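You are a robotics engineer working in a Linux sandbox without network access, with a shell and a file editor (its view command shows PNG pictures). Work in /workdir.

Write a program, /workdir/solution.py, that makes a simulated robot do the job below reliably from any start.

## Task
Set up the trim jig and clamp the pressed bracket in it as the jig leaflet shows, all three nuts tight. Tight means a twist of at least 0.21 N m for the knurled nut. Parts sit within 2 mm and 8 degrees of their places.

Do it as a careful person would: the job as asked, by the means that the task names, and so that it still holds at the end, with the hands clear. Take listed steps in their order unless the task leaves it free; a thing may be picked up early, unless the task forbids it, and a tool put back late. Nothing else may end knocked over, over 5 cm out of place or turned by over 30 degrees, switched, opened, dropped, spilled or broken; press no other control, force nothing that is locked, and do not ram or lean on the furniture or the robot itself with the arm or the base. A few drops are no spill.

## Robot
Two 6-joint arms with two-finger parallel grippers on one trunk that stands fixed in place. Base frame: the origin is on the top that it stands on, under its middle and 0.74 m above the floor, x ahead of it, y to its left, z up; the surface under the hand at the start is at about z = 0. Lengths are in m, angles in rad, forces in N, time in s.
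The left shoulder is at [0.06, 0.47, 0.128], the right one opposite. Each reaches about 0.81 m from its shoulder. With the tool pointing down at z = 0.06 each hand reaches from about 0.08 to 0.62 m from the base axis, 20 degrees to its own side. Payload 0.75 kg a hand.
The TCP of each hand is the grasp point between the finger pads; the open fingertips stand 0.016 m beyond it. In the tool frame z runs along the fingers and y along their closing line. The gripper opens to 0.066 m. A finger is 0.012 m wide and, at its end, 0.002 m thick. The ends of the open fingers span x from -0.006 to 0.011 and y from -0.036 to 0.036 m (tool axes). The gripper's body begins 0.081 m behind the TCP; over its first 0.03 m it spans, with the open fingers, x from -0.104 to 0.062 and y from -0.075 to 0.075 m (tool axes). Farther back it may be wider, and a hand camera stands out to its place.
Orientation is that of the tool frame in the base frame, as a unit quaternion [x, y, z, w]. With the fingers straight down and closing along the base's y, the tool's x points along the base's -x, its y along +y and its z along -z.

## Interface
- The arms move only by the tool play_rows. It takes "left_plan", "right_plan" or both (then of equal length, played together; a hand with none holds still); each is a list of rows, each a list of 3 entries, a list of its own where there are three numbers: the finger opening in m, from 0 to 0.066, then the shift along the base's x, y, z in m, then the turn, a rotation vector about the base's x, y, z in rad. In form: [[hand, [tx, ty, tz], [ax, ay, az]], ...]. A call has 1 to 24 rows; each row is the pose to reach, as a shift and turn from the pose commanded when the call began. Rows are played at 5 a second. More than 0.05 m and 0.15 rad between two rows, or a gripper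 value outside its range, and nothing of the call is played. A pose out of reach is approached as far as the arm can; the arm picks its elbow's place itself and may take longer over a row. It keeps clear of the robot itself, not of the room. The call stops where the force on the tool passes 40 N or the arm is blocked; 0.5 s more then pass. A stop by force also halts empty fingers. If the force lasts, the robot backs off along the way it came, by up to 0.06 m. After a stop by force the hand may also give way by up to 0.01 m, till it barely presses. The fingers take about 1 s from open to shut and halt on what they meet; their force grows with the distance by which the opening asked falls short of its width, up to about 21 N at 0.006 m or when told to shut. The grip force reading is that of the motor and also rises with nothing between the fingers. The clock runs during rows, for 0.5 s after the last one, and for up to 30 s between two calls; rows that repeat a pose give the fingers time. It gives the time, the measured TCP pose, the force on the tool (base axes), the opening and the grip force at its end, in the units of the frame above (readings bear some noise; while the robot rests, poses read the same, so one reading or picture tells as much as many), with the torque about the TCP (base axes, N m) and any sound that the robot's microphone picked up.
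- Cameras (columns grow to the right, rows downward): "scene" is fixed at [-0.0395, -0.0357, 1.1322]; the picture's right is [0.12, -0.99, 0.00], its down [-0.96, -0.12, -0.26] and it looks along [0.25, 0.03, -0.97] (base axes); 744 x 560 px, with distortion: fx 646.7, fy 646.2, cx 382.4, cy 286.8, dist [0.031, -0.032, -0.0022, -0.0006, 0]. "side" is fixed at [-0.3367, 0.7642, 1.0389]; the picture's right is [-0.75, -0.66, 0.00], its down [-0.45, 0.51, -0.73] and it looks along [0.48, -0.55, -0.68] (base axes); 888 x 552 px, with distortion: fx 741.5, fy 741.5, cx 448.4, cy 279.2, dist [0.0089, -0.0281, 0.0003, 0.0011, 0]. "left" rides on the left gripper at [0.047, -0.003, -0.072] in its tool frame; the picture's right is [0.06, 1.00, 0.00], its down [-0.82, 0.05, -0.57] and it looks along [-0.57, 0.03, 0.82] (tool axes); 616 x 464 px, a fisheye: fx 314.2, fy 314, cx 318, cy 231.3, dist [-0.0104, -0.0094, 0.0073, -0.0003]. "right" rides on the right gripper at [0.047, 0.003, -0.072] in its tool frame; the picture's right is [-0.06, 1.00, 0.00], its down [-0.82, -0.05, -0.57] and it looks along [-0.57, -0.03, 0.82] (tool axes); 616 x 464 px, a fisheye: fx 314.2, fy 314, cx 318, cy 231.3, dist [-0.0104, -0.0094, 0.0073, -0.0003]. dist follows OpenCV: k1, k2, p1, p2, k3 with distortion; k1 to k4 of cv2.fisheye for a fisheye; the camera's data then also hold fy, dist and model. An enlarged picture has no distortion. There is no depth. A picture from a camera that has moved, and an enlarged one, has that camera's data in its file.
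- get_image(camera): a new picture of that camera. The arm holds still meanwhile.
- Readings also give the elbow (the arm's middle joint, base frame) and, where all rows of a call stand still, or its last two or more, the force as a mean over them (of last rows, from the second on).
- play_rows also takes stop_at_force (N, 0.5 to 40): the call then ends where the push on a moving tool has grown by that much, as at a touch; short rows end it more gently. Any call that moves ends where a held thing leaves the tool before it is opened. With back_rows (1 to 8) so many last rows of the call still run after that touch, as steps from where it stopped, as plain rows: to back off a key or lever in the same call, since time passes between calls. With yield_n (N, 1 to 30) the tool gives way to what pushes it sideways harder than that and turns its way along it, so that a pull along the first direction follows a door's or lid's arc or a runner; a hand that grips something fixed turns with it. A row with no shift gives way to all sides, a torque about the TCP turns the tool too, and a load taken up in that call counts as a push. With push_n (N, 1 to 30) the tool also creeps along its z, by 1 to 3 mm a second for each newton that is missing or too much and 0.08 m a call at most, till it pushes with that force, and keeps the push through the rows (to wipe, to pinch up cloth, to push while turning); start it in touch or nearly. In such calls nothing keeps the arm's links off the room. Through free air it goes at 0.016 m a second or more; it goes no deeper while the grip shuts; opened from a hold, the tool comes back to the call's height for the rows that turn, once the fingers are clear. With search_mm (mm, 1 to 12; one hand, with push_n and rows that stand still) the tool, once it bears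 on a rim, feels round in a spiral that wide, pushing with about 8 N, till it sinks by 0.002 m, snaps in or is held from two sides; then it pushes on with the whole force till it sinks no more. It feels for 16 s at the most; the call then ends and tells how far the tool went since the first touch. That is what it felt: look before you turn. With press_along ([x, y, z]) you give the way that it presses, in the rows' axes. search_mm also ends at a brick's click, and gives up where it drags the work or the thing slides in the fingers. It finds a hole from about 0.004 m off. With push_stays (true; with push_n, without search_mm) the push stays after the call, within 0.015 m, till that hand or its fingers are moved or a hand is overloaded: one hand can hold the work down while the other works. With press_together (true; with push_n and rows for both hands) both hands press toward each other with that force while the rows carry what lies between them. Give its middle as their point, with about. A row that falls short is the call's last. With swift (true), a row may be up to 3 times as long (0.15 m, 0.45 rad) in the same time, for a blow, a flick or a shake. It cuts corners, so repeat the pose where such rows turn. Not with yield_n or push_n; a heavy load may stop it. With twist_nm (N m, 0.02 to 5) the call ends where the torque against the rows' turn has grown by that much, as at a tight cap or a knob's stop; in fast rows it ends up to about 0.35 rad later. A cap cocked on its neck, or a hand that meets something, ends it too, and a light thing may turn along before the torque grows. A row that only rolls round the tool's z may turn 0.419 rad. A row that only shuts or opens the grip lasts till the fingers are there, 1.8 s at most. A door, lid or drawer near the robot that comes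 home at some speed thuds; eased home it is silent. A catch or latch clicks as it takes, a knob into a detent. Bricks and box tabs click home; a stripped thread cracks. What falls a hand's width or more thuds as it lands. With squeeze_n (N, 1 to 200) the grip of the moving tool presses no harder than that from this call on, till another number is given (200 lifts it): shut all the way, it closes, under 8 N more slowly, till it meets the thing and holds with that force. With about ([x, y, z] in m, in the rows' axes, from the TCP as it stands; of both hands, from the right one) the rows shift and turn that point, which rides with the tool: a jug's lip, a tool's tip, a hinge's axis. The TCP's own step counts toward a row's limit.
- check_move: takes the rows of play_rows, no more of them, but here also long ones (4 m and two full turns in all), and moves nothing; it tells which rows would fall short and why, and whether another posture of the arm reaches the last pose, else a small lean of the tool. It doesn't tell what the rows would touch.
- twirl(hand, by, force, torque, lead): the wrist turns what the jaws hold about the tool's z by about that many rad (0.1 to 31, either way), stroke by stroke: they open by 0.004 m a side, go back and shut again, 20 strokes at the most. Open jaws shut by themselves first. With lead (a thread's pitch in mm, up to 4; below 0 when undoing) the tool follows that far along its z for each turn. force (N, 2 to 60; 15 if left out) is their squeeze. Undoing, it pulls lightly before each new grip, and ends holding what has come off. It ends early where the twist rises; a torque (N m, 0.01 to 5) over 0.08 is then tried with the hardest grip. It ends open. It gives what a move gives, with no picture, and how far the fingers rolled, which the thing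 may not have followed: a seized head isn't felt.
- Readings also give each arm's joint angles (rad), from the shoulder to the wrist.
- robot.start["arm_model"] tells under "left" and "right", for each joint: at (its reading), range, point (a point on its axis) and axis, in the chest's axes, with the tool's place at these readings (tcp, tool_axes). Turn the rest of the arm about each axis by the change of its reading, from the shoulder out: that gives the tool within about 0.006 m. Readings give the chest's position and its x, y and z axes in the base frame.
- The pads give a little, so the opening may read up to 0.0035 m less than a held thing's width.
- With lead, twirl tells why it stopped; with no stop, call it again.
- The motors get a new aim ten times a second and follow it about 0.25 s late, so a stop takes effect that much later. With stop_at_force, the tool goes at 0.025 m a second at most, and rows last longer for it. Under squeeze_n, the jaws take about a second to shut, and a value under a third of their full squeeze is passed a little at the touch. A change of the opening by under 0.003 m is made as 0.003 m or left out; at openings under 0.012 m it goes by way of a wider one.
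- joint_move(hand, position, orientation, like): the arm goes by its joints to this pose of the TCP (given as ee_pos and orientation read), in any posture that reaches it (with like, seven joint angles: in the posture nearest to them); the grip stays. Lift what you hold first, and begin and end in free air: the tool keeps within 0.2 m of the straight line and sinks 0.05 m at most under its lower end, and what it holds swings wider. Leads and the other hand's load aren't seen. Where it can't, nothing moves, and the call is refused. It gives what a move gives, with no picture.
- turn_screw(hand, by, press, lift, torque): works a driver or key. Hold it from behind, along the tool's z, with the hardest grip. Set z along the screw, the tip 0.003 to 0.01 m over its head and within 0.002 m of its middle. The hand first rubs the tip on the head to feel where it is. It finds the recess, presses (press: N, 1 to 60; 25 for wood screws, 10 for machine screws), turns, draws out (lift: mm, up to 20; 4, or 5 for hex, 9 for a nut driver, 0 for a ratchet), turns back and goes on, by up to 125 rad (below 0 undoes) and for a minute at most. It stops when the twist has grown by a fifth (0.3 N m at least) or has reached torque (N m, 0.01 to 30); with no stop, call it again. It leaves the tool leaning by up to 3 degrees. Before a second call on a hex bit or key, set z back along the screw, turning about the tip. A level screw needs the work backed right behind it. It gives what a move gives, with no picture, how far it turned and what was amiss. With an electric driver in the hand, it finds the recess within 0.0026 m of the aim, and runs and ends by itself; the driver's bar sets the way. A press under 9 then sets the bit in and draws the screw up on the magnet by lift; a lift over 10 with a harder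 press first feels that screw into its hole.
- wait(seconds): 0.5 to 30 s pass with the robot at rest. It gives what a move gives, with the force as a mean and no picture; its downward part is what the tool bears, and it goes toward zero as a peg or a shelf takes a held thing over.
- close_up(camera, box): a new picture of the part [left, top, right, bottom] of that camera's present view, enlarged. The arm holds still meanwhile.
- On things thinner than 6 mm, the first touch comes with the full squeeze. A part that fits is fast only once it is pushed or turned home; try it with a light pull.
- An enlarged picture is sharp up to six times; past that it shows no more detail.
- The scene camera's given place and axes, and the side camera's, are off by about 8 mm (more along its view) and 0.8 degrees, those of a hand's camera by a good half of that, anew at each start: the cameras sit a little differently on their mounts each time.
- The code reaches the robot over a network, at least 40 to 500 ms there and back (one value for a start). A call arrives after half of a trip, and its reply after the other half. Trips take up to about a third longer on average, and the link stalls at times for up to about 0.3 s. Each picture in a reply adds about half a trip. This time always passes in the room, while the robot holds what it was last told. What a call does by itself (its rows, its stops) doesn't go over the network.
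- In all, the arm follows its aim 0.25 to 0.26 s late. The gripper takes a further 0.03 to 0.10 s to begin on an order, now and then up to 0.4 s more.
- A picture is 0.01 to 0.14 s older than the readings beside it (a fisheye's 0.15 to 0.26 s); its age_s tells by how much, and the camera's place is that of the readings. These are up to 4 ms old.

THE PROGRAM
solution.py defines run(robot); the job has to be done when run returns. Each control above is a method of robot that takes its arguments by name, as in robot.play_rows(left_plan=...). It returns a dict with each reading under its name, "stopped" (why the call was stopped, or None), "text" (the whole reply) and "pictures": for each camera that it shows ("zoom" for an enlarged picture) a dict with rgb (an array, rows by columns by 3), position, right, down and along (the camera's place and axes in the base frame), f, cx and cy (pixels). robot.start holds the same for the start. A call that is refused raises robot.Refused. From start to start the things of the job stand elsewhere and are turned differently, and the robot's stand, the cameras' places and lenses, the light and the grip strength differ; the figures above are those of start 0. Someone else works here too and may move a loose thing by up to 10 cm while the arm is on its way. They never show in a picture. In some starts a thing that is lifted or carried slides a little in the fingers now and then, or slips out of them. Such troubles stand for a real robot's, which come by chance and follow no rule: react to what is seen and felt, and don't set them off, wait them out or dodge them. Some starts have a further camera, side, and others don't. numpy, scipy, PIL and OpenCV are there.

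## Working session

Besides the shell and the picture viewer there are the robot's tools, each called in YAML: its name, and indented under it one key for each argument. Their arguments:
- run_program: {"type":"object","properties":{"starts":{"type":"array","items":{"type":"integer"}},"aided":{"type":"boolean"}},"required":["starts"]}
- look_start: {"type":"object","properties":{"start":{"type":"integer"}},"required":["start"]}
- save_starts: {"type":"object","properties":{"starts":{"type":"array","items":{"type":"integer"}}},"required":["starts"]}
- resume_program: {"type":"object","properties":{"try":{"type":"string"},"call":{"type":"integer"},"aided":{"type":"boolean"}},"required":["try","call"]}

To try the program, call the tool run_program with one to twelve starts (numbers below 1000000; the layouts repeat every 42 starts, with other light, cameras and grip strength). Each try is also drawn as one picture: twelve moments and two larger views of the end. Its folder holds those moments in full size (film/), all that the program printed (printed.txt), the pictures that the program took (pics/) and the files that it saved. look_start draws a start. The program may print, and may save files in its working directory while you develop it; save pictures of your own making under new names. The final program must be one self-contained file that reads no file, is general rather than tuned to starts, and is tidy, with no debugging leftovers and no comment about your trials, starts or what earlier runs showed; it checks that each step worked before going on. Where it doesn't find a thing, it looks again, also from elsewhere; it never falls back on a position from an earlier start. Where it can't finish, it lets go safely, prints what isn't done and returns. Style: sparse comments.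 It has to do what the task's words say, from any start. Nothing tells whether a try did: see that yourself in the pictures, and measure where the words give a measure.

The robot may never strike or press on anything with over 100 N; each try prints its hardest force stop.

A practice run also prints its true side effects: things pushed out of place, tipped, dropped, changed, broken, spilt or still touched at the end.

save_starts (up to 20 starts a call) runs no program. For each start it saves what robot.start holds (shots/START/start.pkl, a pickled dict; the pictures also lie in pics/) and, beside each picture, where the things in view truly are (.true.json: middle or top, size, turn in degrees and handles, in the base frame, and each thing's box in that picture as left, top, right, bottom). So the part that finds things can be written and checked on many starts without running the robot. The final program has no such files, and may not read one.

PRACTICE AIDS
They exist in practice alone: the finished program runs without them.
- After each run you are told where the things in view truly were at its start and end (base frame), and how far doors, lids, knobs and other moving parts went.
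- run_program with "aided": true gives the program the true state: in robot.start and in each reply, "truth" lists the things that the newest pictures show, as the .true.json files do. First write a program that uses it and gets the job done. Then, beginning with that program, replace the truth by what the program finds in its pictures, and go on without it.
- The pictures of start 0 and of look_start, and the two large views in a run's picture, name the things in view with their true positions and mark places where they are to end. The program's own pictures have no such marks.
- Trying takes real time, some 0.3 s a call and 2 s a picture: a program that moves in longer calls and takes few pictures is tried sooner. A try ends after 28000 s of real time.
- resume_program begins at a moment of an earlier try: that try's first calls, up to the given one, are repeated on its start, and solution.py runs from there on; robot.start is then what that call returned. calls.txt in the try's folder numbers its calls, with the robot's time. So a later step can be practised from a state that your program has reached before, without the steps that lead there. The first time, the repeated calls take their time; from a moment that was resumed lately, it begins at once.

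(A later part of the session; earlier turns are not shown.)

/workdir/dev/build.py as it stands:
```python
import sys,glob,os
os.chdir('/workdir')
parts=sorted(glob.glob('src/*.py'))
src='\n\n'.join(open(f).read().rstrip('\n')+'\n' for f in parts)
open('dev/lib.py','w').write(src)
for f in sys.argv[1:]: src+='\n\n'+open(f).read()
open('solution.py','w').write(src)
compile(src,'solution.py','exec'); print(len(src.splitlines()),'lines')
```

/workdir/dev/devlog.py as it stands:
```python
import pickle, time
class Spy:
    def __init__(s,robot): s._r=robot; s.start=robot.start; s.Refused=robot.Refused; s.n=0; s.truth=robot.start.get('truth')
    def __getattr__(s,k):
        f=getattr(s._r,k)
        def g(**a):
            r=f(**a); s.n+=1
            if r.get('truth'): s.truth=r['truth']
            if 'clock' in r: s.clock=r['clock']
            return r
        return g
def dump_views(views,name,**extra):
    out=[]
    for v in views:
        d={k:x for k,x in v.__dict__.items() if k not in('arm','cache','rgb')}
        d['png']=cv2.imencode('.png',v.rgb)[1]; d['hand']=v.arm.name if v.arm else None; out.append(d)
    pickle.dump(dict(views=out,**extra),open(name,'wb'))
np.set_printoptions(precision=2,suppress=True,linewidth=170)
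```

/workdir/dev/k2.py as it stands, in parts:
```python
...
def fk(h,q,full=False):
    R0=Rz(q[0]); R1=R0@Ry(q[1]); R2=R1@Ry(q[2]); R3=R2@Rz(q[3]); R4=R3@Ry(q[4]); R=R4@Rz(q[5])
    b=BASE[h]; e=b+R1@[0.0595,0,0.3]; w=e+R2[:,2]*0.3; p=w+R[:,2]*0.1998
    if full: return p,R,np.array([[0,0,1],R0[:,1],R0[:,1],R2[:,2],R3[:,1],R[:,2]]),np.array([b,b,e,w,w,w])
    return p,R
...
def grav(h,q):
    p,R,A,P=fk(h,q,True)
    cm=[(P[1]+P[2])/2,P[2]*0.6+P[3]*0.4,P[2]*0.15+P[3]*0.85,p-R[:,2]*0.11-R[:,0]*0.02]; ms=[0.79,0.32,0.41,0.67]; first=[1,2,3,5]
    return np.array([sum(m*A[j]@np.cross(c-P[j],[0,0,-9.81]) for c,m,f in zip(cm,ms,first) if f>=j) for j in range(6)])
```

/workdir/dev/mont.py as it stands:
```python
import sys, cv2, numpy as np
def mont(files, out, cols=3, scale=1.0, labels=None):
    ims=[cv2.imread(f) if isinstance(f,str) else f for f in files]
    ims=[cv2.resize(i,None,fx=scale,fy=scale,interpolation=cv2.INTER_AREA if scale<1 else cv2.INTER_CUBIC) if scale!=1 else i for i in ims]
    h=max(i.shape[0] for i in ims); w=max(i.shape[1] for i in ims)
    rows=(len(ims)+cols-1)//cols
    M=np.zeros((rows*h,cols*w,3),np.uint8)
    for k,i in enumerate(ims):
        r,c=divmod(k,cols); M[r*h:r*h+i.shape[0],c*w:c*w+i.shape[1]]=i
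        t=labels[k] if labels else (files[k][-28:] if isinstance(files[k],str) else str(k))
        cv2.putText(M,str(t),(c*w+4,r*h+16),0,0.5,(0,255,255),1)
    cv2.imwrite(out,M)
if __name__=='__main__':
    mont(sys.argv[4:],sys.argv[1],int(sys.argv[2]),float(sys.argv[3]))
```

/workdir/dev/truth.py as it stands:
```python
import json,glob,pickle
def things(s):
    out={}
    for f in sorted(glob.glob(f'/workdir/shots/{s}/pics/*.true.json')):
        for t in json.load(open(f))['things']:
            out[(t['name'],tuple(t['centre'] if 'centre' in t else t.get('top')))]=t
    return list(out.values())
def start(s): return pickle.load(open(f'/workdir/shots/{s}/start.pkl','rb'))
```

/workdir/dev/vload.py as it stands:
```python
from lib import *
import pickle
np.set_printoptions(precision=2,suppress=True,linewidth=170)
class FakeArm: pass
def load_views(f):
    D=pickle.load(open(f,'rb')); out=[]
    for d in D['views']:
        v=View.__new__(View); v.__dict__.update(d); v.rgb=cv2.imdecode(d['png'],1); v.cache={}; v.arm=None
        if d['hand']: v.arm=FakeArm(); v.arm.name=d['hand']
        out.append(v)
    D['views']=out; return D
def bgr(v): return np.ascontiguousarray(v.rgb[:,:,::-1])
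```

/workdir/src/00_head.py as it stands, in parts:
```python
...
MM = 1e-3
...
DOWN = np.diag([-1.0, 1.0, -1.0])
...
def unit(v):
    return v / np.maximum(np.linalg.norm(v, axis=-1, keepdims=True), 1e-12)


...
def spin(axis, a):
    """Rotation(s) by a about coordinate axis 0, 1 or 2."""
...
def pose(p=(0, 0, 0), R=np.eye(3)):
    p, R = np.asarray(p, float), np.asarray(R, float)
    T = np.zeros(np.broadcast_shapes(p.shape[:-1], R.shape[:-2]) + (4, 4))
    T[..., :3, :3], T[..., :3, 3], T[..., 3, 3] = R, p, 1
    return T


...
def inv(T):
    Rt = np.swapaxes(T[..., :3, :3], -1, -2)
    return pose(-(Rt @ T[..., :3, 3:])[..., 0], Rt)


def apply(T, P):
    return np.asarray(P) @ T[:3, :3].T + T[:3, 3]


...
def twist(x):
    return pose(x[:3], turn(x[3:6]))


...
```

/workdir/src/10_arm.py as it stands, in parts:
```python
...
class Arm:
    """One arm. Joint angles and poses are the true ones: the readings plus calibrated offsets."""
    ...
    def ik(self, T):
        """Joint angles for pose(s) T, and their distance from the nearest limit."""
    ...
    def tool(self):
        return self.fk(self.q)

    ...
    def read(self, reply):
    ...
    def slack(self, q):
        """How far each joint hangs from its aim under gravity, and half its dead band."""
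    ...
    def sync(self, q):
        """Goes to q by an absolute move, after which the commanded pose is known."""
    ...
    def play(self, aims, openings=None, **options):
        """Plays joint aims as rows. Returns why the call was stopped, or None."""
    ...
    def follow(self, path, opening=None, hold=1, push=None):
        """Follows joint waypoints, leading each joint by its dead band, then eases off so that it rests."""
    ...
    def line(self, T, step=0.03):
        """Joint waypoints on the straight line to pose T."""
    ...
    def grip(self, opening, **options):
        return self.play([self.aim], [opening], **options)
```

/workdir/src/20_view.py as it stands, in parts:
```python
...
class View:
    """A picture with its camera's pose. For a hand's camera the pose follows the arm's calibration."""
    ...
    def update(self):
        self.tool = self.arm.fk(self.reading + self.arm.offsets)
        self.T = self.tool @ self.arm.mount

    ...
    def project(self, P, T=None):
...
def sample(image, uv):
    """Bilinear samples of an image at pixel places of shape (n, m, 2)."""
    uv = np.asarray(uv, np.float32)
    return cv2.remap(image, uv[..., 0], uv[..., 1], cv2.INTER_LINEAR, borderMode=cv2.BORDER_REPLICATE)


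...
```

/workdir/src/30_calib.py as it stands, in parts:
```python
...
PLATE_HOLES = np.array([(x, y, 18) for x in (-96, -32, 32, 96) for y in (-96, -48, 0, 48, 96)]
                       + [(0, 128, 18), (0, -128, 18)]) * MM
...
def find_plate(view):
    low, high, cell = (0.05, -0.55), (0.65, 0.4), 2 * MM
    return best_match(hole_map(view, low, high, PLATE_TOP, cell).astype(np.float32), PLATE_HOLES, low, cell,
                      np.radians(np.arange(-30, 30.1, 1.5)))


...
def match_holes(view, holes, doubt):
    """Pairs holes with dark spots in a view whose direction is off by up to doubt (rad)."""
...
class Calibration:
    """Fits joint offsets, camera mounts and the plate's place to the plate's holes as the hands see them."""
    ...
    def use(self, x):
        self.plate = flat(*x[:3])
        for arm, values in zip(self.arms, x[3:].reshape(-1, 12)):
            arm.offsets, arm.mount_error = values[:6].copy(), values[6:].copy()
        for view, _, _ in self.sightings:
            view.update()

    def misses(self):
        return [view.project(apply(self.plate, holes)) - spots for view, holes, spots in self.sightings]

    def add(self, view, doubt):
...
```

View /workdir/v/m1.png

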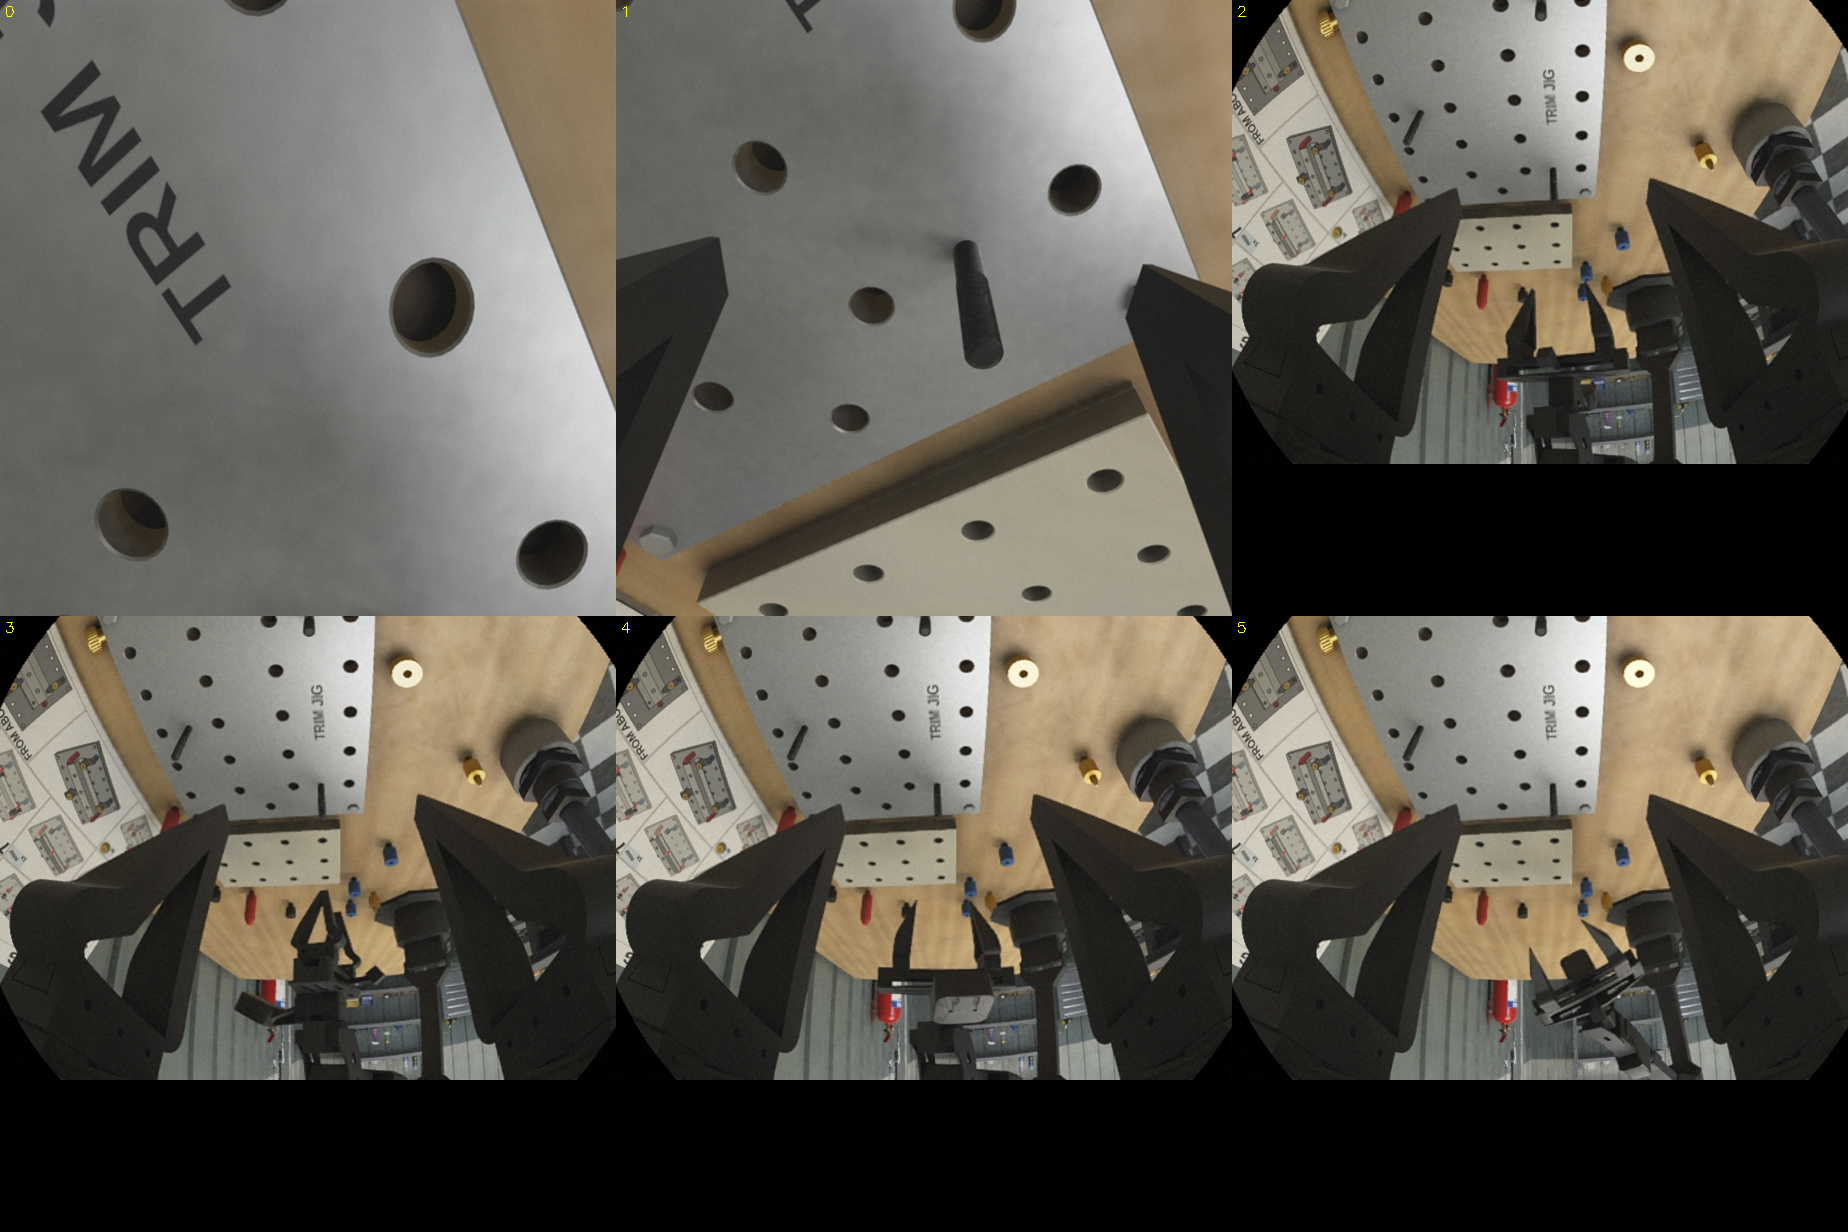

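```bash
cd /workdir/dev; cat > calfit2.py <<'E'
from vload import *
from truth import start
import k2,sys
class R: pass
def setup(run,s):
    r=R(); r.start=start(s); arms={h:Arm(r,h) for h in('left','right')}
    D=load_views(run+'/views.pkl'); cal=Calibration(list(arms.values()),D['plate']); cal.use(D['x'])
    for v in D['views']:
        if v.arm: v.arm=arms[v.arm.name]; v.update()
    return D,arms,cal
if __name__=='__main__':
    D,arms,cal=setup('../runs/008_start1',1)
    S=[]
    for v in D['views'][1:D['n0']]:
        if v.model!='fisheye': continue
        i,sp=match_holes(v,apply(cal.plate,PLATE_HOLES),0.05); S.append((v,PLATE_HOLES[i],sp,k2.grav(v.arm.name,v.reading)))
    for mode in ('none','sag','sign','scale','sin','z'):
        def res(x,show=False):
            cal.use(x[:27]); E=[]
            for v,H,sp,g in S:
                k=27+(12 if v.arm.name=='right' else 0); q=v.reading+v.arm.offsets; e=x[k:k+6]; e2=x[k+6:k+12]
                if mode=='sag': q=q+e*(g-[0,6,3.7,0,0,0])
                if mode=='sign': q=q+e*0.2*np.tanh(g/0.02)
                if mode=='scale': q=q+e*0.2*v.reading
                if mode=='sin': q=q+e*0.2*np.sin(v.reading)+e2*0.2*np.cos(v.reading)
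                T=v.arm.fk(q)@v.arm.mount
                if mode=='z': H=H+[0,0,x[27]*0.1]
                E.append(v.project(apply(cal.plate,H),T)-sp)
            if show: return E
            return np.r_[np.concatenate(E).ravel()/0.3,(x[:27]-cal.prior)/cal.spread,x[27:]/0.03]
        x=least_squares(res,np.r_[D['x'],np.zeros(24)],loss='soft_l1').x
        print(mode,np.array([np.median(np.linalg.norm(e,axis=1)) for e in res(x,True)]))
        print('   ',x[3:15]*1000,x[27:39]*1000,'\n   ',x[15:27]*1000,x[39:]*1000)
    for v,H,sp,g in S:
        o=least_squares(lambda x:(v.project(apply(cal.plate,H),v.T@twist(x))-sp).ravel(),np.zeros(6)); print(v.reading,g,round(np.sqrt(np.mean(o.fun**2)),2))
E
python3 calfit2.py
```

```text
none [0.26 0.39 0.68 1.08 0.45 0.35 0.33 1.94 0.24 0.33 0.2  0.2  0.15 0.18 0.17 0.2 ]
    [ 10.34   3.49  -4.11 -29.66   4.87  20.42  -2.51  -1.24   8.07  -0.26  -0.38   0.52] [0. 0. 0. 0. 0. 0. 0. 0. 0. 0. 0. 0.] 
    [ 11.43  -0.86   1.01 -40.47   2.32 -34.2    6.75  -0.49  -6.67  -3.49  -0.93  -1.6 ] [0. 0. 0. 0. 0. 0. 0. 0. 0. 0. 0. 0.]
sag [0.26 0.37 0.47 0.46 0.21 0.4  0.55 1.29 0.2  0.31 0.22 0.16 0.16 0.17 0.13 0.22]
    [  9.47   3.66   2.4  -28.95   4.57  19.94  -2.67  -1.14   7.55   2.21  -0.52   0.4 ] [  0.    -0.31  17.82  -3.65 -25.24  41.79  -0.     0.    -0.     0.     0.     0.  ] 
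    [ 11.45  -1.25   0.2  -40.16   3.71 -33.79   6.82  -0.37  -6.33  -4.41  -1.29  -1.86] [-0.    0.02 -0.83  3.99  2.14  0.06  0.    0.    0.    0.    0.    0.  ]
sign [0.25 0.55 0.46 1.19 0.22 0.27 0.15 1.46 0.21 0.28 0.28 0.16 0.14 0.19 0.12 0.22]
    [ 10.2    0.32  -0.74 -30.01   6.76  18.69  -2.6   -1.29   8.56  -2.09  -0.27   0.56] [ 0.    1.59 -3.72  8.83  6.37 17.37  0.   -0.   -0.    0.   -0.    0.  ] 
    [ 13.46   0.16  -0.28 -40.12   2.74 -34.15   6.82  -0.43  -6.7   -3.38  -1.08  -1.71] [-0.    0.8  -1.41 -0.56 -2.42 -2.94  0.    0.    0.    0.    0.    0.  ]
scale [0.34 0.35 0.55 1.03 0.43 0.46 0.22 1.71 0.24 0.28 0.22 0.17 0.18 0.15 0.12 0.2 ]
    [  8.65   5.53   0.54 -29.68   7.67  20.01  -2.5   -1.39   8.59  -0.57  -0.1    0.72] [ -6.96 -27.11 -19.64  -5.64 -14.2   -6.68   0.    -0.    -0.    -0.    -0.    -0.  ] 
    [  7.9   -3.81   2.47 -40.35   7.54 -35.07   6.62  -0.53  -5.9   -2.78  -0.82  -1.52] [ 13.79   8.66  -2.56  -9.46 -14.9   -1.26   0.     0.     0.     0.     0.     0.  ]
sin [0.24 0.42 0.53 0.62 0.28 0.37 0.19 1.84 0.23 0.3  0.22 0.16 0.21 0.16 0.12 0.17]
    [ 12.07   5.12  -2.39 -24.35 -16.97  19.75  -2.67  -1.83   7.59   0.49   1.64   2.01] [  4.1  -49.52 -43.2    9.43 109.89 -15.72 -13.12  41.74   8.8  -30.14  49.69   8.69] 
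    [  9.91  -2.6    1.07 -42.22   4.   -35.19   6.6   -0.49  -5.72  -2.71  -0.93  -1.61] [  7.92   3.6   13.28 -13.09  -8.11  -2.55 -16.22 -14.29   6.95  10.14  17.38  -0.23]
z [0.24 0.36 0.65 1.1  0.44 0.31 0.33 1.95 0.21 0.32 0.19 0.21 0.2  0.2  0.16 0.22]
    [ 10.48   4.78  -3.82 -29.57   4.03  20.5   -2.52  -1.2    8.11  -0.05  -0.53   0.41] [-8.58  0.    0.    0.    0.    0.    0.    0.    0.    0.    0.    0.  ] 
    [ 11.3    0.96   0.66 -40.48   1.81 -34.3    6.78  -0.49  -6.59  -3.54  -0.85  -1.54] [0. 0. 0. 0. 0. 0. 0. 0. 0. 0. 0. 0.]
[-0.98  0.48  0.91 -0.    1.75  0.  ] [ 0.    6.81  3.45  0.    0.13 -0.  ] 0.12
[-0.98  0.45  1.19  0.03  1.48  1.18] [0.   6.66 3.43 0.1  0.06 0.  ] 0.16
[-1.03  0.61  1.03  0.02  1.5  -1.21] [ 0.    7.29  3.42 -0.13  0.05  0.  ] 0.08
[-1.04  0.6   1.03  0.03  1.51 -2.63] [ 0.    7.11  3.26 -0.08 -0.11 -0.  ] 0.11
[-1.14  0.39  1.48  0.03  0.78 -0.  ] [ 0.    6.59  3.63 -0.01  0.4   0.  ] 0.13
[-1.18  0.52  1.26  0.52  1.47 -0.29] [ 0.    6.92  3.38 -0.31  0.04  0.07] 0.11
[-0.81  0.41  1.45 -0.46  1.41  0.8 ] [ 0.    6.33  3.28  0.32 -0.   -0.05] 0.11
[-1.15  0.53  1.24  0.03  1.37 -2.09] [ 0.    6.82  3.24 -0.13 -0.07 -0.  ] 0.08
[ 0.89  0.25  1.27  0.01  1.62 -0.01] [ 0.    5.82  3.5  -0.    0.13  0.  ] 0.06
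[ 0.89  0.29  1.45  0.04  1.41 -1.15] [ 0.    5.89  3.37 -0.14  0.05  0.  ] 0.11
[0.94 0.4  1.38 0.04 1.36 1.24] [0.   6.38 3.34 0.1  0.04 0.  ] 0.16
[0.94 0.39 1.37 0.03 1.37 2.64] [ 0.    6.2   3.2   0.04 -0.11 -0.  ] 0.11
[1.07 0.22 1.74 0.05 0.69 0.03] [ 0.    5.69  3.52 -0.01  0.4   0.01] 0.09
[ 0.67  0.35  1.54  0.53  1.39 -0.31] [ 0.    6.06  3.28 -0.3   0.01  0.07] 0.11
[ 1.14  0.26  1.69 -0.45  1.35 -0.08] [ 0.    5.55  3.2   0.21  0.02 -0.05] 0.09
[1.01 0.24 1.71 0.04 1.19 0.12] [ 0.    5.55  3.27 -0.    0.13  0.  ] 0.11
```

```bash
cd /workdir/dev; cat > calfit3.py <<'E'
from calfit2 import *
D,arms,cal=setup('../runs/008_start1',1)
for k,v in enumerate(D['views']):
    if v.model!='fisheye' or k>D['n0']+1: continue
    i,sp=match_holes(v,apply(cal.plate,PLATE_HOLES),0.05); H=apply(cal.plate,PLATE_HOLES[i]); m=v.arm.mount
    o=least_squares(lambda x:(v.project(H,v.tool@twist(x)@m)-sp).ravel(),np.zeros(6)); T=v.tool@twist(o.x)
    print(k,v.arm.name,v.reading,len(i),'tool',o.x*1000,'dq',(v.arm.ik(T)[0]-v.reading-v.arm.offsets)*1000)
E
python3 calfit3.py; grep -n get_image ../runs/008_start1/calls.txt | head -9; sed -n 1,22p ../runs/008_start1/calls.txt | tr '\n' ';'
```

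```text
1 left [-0.98  0.48  0.91 -0.    1.75  0.  ] 19 tool [-0.56 -0.98 -0.16 -3.5   1.54 -1.08] dq [-3.48  4.27 -7.77  3.56  4.86 -4.  ]
2 left [-0.98  0.45  1.19  0.03  1.48  1.18] 15 tool [-0.35  0.02 -0.07 -0.19  3.54 -2.17] dq [-2.06  1.41 -2.53  3.41  2.23 -4.5 ]
3 left [-1.03  0.61  1.03  0.02  1.5  -1.21] 14 tool [ 0.1  -0.46 -1.05 -5.94  3.15 -0.4 ] dq [ -0.2    7.38 -16.36  -0.75  15.65  -0.65]
4 left [-1.04  0.6   1.03  0.03  1.51 -2.63] 10 tool [ 0.61  0.29 -1.15  3.32 -6.1   0.84] dq [ -3.37   4.59 -11.79   5.96  10.81  -2.83]
5 left [-1.14  0.39  1.48  0.03  0.78 -0.  ] 12 tool [-0.34 -0.43  0.57 -1.78  1.52 -0.12] dq [-1.74  2.92 -3.95  3.74  2.51 -4.3 ]
6 left [-1.18  0.52  1.26  0.52  1.47 -0.29] 11 tool [-0.26 -0.2  -0.03 -2.27  1.69  1.61] dq [-0.93  2.79 -3.75  1.59  3.5   1.09]
7 left [-0.81  0.41  1.45 -0.46  1.41  0.8 ] 7 tool [-0.39 -0.54 -0.28 -3.7   1.81 -3.71] dq [-2.51 -1.55 -0.8   3.71 -0.48 -7.59]
8 left [-1.15  0.53  1.24  0.03  1.37 -2.09] 9 tool [ 0.21 -1.34 -0.6   0.08  0.81 -0.35] dq [ 1.2   3.96 -8.73 -0.67  4.31  0.98]
11 right [ 0.89  0.25  1.27  0.01  1.62 -0.01] 19 tool [ 0.2   0.7  -0.14  2.54 -1.18 -0.31] dq [ 2.78 -1.76  2.22 -2.5  -1.64  2.35]
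12 right [ 0.89  0.29  1.45  0.04  1.41 -1.15] 16 tool [ 0.13  0.07 -0.44  0.73  1.78 -0.22] dq [ 0.67 -0.64 -0.54 -1.94  1.18  0.75]
13 right [0.94 0.4  1.38 0.04 1.36 1.24] 16 tool [-0.02  0.28  0.02  2.2  -0.57  0.08] dq [ 0.75  2.22 -3.47 -1.35  3.1   1.11]
14 right [0.94 0.39 1.37 0.03 1.37 2.64] 11 tool [ 0.06  0.24  0.2   3.25 -1.44 -0.1 ] dq [-1.28  2.75 -3.69  2.12  3.81 -1.8 ]
15 right [1.07 0.22 1.74 0.05 0.69 0.03] 12 tool [ 0.15  0.33  0.05  1.73 -1.49 -0.06] dq [ 1.7  -0.8   2.04 -4.   -2.74  4.52]
16 right [ 0.67  0.35  1.54  0.53  1.39 -0.31] 16 tool [ 0.24  0.38  0.1   3.52 -2.12 -0.33] dq [ 1.89 -3.19  3.46 -2.34 -4.24  1.63]
17 right [ 1.14  0.26  1.69 -0.45  1.35 -0.08] 16 tool [-0.04  0.09 -0.06  0.27  0.86  0.83] dq [ 0.48  0.59 -0.66 -0.28  1.09  1.28]
18 right [1.01 0.24 1.71 0.04 1.19 0.12] 14 tool [-0.09  0.33 -0.11  1.28  0.65  0.04] dq [ 1.39  0.71 -1.41 -1.31  1.46  1.91]
21 right [ 0.9  -0.06  1.7   0.27  1.22 -0.67] 19 tool [-0.09  0.28 -0.83  0.46 -0.2  -0.48] dq [ 0.42 -1.54 -0.91 -0.55  1.84  0.62]
22 right [ 0.9  -0.06  1.7   0.27  1.22 -0.67] 19 tool [-0.25  0.52 -0.85  1.52 -0.02 -0.39] dq [ 1.8  -1.99 -0.7  -1.94  1.22  2.53]
3:3 3.5 s get_image
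5:5 7.1 s get_image
7:7 10.9 s get_image
9:9 16.4 s get_image
11:11 20.3 s get_image
13:13 25.8 s get_image
15:15 28.9 s get_image
17:17 32.4 s get_image
120:120 189.6 s get_image
1 1.5 s joint_move;2 3.4 s joint_move;3 3.5 s get_image;4 7.0 s play_rows;5 7.1 s get_image;6 10.8 s play_rows;7 10.9 s get_image;8 16.3 s play_rows;9 16.4 s get_image;10 20.2 s play_rows;11 20.3 s get_image;12 25.7 s play_rows;13 25.8 s get_image;14 28.8 s play_rows;15 28.9 s get_image;16 32.3 s play_rows;17 32.4 s get_image;18 35.4 s play_rows;19 36.8 s play_rows;20 38.2 s play_rows;21 39.7 s play_rows;22 41.1 s play_rows;
```

```bash
cd /workdir; cat > dev/t2.py <<'E'
def run(robot):
    robot=Spy(robot)
    arms=[Arm(robot,'left'),Arm(robot,'right')]
    def look(a,box=None):
        r=robot.close_up(camera=a.name,box=box) if box else robot.get_image(camera=a.name)
        return View(r['pictures']['zoom' if box else a.name],a)
    park=lambda a:a.ik(pose(a.base*[1,1,0]+[0.22,0,0.25],DOWN))[0]
    def go(a,q): 
        s=a.follow([a.q+(q-a.q)*f for f in (0.25,0.5,0.75,1)])
        if s: print('stop',s)
    for a in arms: a.sync(park(a))
    sc=View(robot.get_image(camera='scene')['pictures']['scene'])
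    s,plate=find_plate(sc)
    cal=Calibration(arms,plate); views=[sc]; LOG=[]
    for a in arms:
        for k,(dx,dy,z,yaw,tx,ty) in enumerate([(0,0.1,0.22,0,0,0),(0,0.1,0.15,-1.2,0,0),(0,0.06,0.12,1.2,0,0),(0,0.06,0.12,2.6,0,0),(-0.04,0.0,0.12,0,-0.5,0),(0,0.06,0.12,2.6,0,0),(0.0,0.1,0.12,0,0,0.5),(-0.03,0.12,0.12,-0.5,0,-0.5)]):
            if a.name=='right' and k in(2,5,7): continue
            p=plate[:3,3]+[dx,dy*a.side,z]; az=np.arctan2(*(p-a.base)[1::-1])
            R=spin(2,az)@spin(0,ty)@spin(1,tx)@spin(2,yaw*a.side)@DOWN
            while a.ik(pose(p,R))[1]<0.0 and np.linalg.norm((p-a.base)[:2])>0.3: p=p-0.01*spin(2,az)[:,0]
            go(a,a.ik(pose(p,R))[0])
            if a.name=='left': views.append(look(a)); views.append(look(a))
            robot.wait(seconds=1.0)
            v=look(a); views.append(v); ok=cal.add(v,0.2 if k<2 else 0.1)
        print(a.name,np.array([np.median(np.linalg.norm(m,axis=1)) for m in cal.misses()]))
        if a.name=='left':
            rng=np.random.default_rng(0)
            for p in ([0.27,0.1,0.12],[0.3,0.0,0.11]):
                q=a.ik(pose(p,DOWN))[0]; go(a,q); sag,band=a.slack(q); aim=a.aim.copy()
                for i in range(70):
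                    c=a.reading-sag; way=rng.choice([-1,1],6) if i%3==0 else way
                    aim=c+way*(band*rng.uniform(0.5,1.2,6)+rng.uniform(0,0.006,6))
                    A=[aim]*rng.choice([1,2,3])
                    if i%2: A=A+[c+way*band*0.3]
                    a.play(A); LOG.append((A,a.reading,robot.clock,sag,band))
                    if i%5==4: a.read(robot.wait(seconds=0.7)); LOG.append(([],a.reading,robot.clock,sag,band))
        go(a,park(a))
    L,Rr=arms; n0=len(views); tools=[]
    go(Rr,Rr.ik(pose([0.27,-0.13,0.22],spin(2,np.pi/2)@spin(1,-0.65)@DOWN))[0]); robot.wait(seconds=1)
    for k,(yaw,op) in enumerate([(0,0.066),(np.pi/2,0.066),(np.pi/2,0.022),(0,0.022)]):
        d=(Rr.tool@Rr.mount)[:3,3]-[0.27,0.17,0]; az=np.arctan2(-d[1],-d[0])
        go(L,L.ik(pose([0.27,0.17,0.2],spin(2,az+yaw-np.pi)@DOWN))[0]); L.grip(op); L.read(robot.wait(seconds=1))
        v=look(Rr); u=v.project(apply(L.tool,[-0.01,0,-0.07])); h=105
        views.append(look(Rr,[int(u[0]-h),int(u[1]-h),int(u[0]+h),int(u[1]+h)])); tools.append((L.reading,L.width))
    views.append(look(L)); views.append(look(L,[208,100,428,320])); L.grip(0); views.append(look(L)); views.append(look(L,[258,120,378,240]))
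    for v in views[1:]: v.update()
    dump_views(views,'views.pkl',plate=cal.plate,tools=[(L.fk(q+L.offsets),w,q+L.offsets) for q,w in tools],n0=n0,mounts={a.name:a.mount for a in arms},x=cal.x,LOG=LOG)
E
python3 dev/build.py dev/devlog.py dev/t2.py
```

```text
557 lines
```

run_program:
  starts: [1]

```text
start 1: the program ran to its end; ended at 318 s after 258 calls; force stops 0; side effects: none; picture: runs/009_start1/film.png
truly, at the start (base frame, m): black rest button middle [0.079, 0.245, 0.016], turned 57.0 degrees; black rest button middle [0.351, 0.403, 0.016], turned -81.0 degrees; black rest button middle [0.489, 0.317, 0.016], turned 169.0 degrees; brass locating pin middle [0.091, 0.024, 0.023], turned -134.0 degrees; brass locating pin middle [0.179, 0.368, 0.023], turned -147.0 degrees; red guide post middle [0.421, 0.34, 0.036], turned 57.0 degrees; red guide post middle [0.475, 0.085, 0.036], turned 115.0 degrees; blue heel post middle [0.172, 0.197, 0.02], turned 61.0 degrees; blue heel post middle [0.225, 0.398, 0.02], turned -175.0 degrees; blue heel post middle [0.222, 0.302, 0.02], turned 36.0 degrees; pressed seat bracket middle [0.414, -0.508, 0.015], turned 22.0 degrees; clamp strap middle [0.431, -0.277, 0.02], turned -99.0 degrees; thick washer middle [0.35, -0.264, 0.017], turned -99.0 degrees; clamp strap middle [0.424, -0.322, 0.02], turned -99.0 degrees; thick washer middle [0.343, -0.309, 0.017], turned -99.0 degrees; clamp strap middle [0.416, -0.368, 0.02], turned -99.0 degrees
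truly, at the end (base frame, m): black rest button middle [0.079, 0.245, 0.016], turned 57.0 degrees; black rest button middle [0.351, 0.403, 0.016], turned -81.0 degrees; black rest button middle [0.489, 0.317, 0.016], turned 169.0 degrees; brass locating pin middle [0.091, 0.024, 0.023], turned -134.0 degrees; brass locating pin middle [0.179, 0.368, 0.023], turned -147.0 degrees; red guide post middle [0.421, 0.34, 0.036], turned 57.0 degrees; red guide post middle [0.475, 0.085, 0.036], turned 115.0 degrees; blue heel post middle [0.172, 0.197, 0.02], turned 61.0 degrees; blue heel post middle [0.225, 0.398, 0.02], turned -175.0 degrees; blue heel post middle [0.222, 0.302, 0.02], turned 36.0 degrees; pressed seat bracket middle [0.414, -0.508, 0.015], turned 22.0 degrees; clamp strap middle [0.431, -0.277, 0.02], turned -99.0 degrees; thick washer middle [0.35, -0.264, 0.017], turned -99.0 degrees; clamp strap middle [0.424, -0.322, 0.02], turned -99.0 degrees; thick washer middle [0.343, -0.309, 0.017], turned -99.0 degrees; clamp strap middle [0.416, -0.368, 0.02], turned -99.0 degrees
left [0.2  0.29 0.24 0.34 0.45 0.35 0.33 0.65]
right [0.21 0.27 0.23 0.35 0.44 0.33 0.35 0.65 0.1  0.22 0.27 0.26 0.17]
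```

```bash
cd /workdir/dev; sed -i 's/008_start1/009_start1/; s/k>D\[.n0.\]+1/k>=D["n0"]/; s/v.arm.name,v.reading,len(i)/v.arm.name,len(i)/' calfit3.py; python3 calfit3.py | cut -c1-130; python3 -c "
from vload import *
from mont import mont
D=load_views('../runs/009_start1/views.pkl'); V=D['views']; n=D['n0']
ims=[]
for k,(T,w,q) in enumerate(D['tools']):
    v=V[n+k]; g=np.arange(-125,125,0.25)*MM; zz=np.arange(-200,30,0.25)*MM
    ax=X if abs(T[:3,0]@unit(v.eye-T[:3,3]))<0.5 else Y
    P=g[None,:,None]*ax+zz[:,None,None]*Z
    im=sample(bgr(v),v.project(apply(T,P))); im=(255*(im/255.)**0.55).astype(np.uint8)
    for a in range(-120,121,20): cv2.line(im,((a+125)*4,0),((a+125)*4,920),(0,255,0) if a else (0,0,255),1); cv2.putText(im,str(a),((a+125)*4+2,915),0,0.4,(255,0,0))
    for a in range(-200,21,20): cv2.line(im,(0,(a+200)*4),(1000,(a+200)*4),(0,255,0) if a else (0,0,255),1); cv2.putText(im,str(a),(0,(a+200)*4-2),0,0.4,(255,0,0))
    ims.append(im); print(ax,apply(inv(T),v.eye),w)
mont(ims[:2],'../v/m1.png',2,1)
"
```

```text
1 left 19 tool [-0.03 -0.81 -0.31 -3.52 -0.39 -1.75] dq [-3.08 -0.06 -1.14  3.55  0.64 -4.2 ]
2 left 19 tool [ 0.06 -0.66 -0.33 -2.76 -0.12 -1.78] dq [-2.47 -0.22 -0.91  2.79  0.87 -3.76]
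3 left 19 tool [ 0.25 -0.93 -0.31 -3.98 -0.88 -1.74] dq [-3.51 -1.97  2.02  4.02 -1.11 -4.49]
4 left 16 tool [-0.49  0.06 -0.11  0.01  3.1  -1.14] dq [-2.1   1.74 -3.19  2.91  2.58 -3.47]
5 left 16 tool [-0.49  0.08 -0.03  0.19  3.14 -1.14] dq [-2.07  1.99 -3.34  2.89  2.65 -3.44]
6 left 17 tool [-0.5   0.03 -0.06 -0.33  3.31 -1.54] dq [-2.27  1.48 -2.58  3.24  1.99 -4.06]
7 left 14 tool [ 0.11  0.1  -0.46 -2.74  0.8  -0.25] dq [-0.22  1.81 -4.69  0.25  5.73 -0.51]
8 left 14 tool [-0.04 -0.03 -0.4  -1.21  0.48  0.12] dq [ 0.06  1.21 -3.44 -0.01  3.54  0.16]
9 left 14 tool [ 0.02 -0.09 -0.45 -1.55  0.6  -0.11] dq [-0.09  1.68 -4.44  0.    4.41 -0.23]
10 left 10 tool [0.99 0.39 0.04 8.21 0.95 0.41] dq [-4.16 -1.38  2.56  6.69 -6.09 -4.21]
11 left 10 tool [ 0.52  0.76  0.04  6.76 -2.44  0.43] dq [-4.49 -0.78  1.5   7.13 -1.96 -4.54]
12 left 10 tool [ 0.37  0.85  0.01  6.   -3.17  0.59] dq [-4.4  -0.69  1.24  6.83 -0.79 -4.26]
13 left 12 tool [ 0.18 -0.5   0.34 -2.49  1.89 -0.16] dq [-2.19  1.32 -1.39  5.04  1.96 -5.67]
14 left 11 tool [-0.14 -0.36  0.38 -1.81  1.63  0.81] dq [-1.58  2.04 -2.87  3.66  2.45 -3.19]
15 left 11 tool [-0.24 -0.33  0.39 -1.49  2.78  1.38] dq [-1.38  2.87 -4.69  3.07  4.6  -2.02]
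16 left 9 tool [ 0.29  0.71 -0.23  6.09 -2.74  0.49] dq [-4.02 -1.26  1.43  6.66 -0.93 -4.  ]
17 left 9 tool [ 0.23  0.75 -0.24  6.37 -2.13  0.67] dq [-3.99 -2.14  2.95  6.58 -2.23 -3.79]
18 left 9 tool [ 0.12  0.7  -0.24  6.04 -1.34  0.55] dq [-3.53 -2.91  4.26  5.89 -3.29 -3.4 ]
19 left 11 tool [-0.04  0.03 -0.47 -1.88  2.31  2.11] dq [-0.85  1.97 -4.17  1.01  5.06  2.28]
20 left 11 tool [-0.11  0.11 -0.4  -1.74  2.3   2.09] dq [-0.56  2.14 -4.44  0.9   4.98  2.57]
21 left 11 tool [-0.04  0.04 -0.33 -1.33  1.77  2.25] dq [-0.54  1.51 -3.18  0.67  3.78  2.48]
22 left 8 tool [-0.6  -0.39  0.65 -2.25  0.6  -1.82] dq [-2.78 -0.05  0.3   1.58 -2.69 -4.4 ]
23 left 7 tool [-0.45 -0.38  0.86 -3.7  -2.85 -0.7 ] dq [-2.3  -2.61  5.31 -0.07 -8.07 -1.48]
24 left 8 tool [-0.8  -0.39  0.62 -2.72  0.46 -1.18] dq [-3.1   0.12 -0.33  1.79 -2.87 -4.29]
25 right 19 tool [ 0.04  0.07 -0.11  0.5  -0.06 -0.08] dq [ 0.4  -0.19 -0.08 -0.5   0.2   0.28]
26 right 16 tool [-0.36 -0.21 -0.28 -2.03  1.7  -0.16] dq [ 0.97  2.66 -4.83 -0.81  4.7   0.94]
27 right 11 tool [ 0.19  0.31 -0.15  1.93 -0.93  0.51] dq [-0.86  2.28 -4.13  1.18  3.66 -0.58]
28 right 12 tool [ 0.07 -0.37 -0.03 -1.99 -1.06  1.29] dq [-1.92 -0.66  1.35  4.62 -1.76 -3.98]
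29 right 15 tool [-0.03 -0.04  0.06 -0.07  0.84 -0.06] dq [ 0.06  0.71 -0.85 -0.22  0.91  0.09]
[0. 1. 0.] [-0.4   0.   -0.05] 0.0659
[1. 0. 0.] [-0.   -0.39 -0.05] 0.0659
[1. 0. 0.] [ 0.   -0.39 -0.05] 0.0226
[0. 1. 0.] [-0.39  0.   -0.05] 0.0226
```

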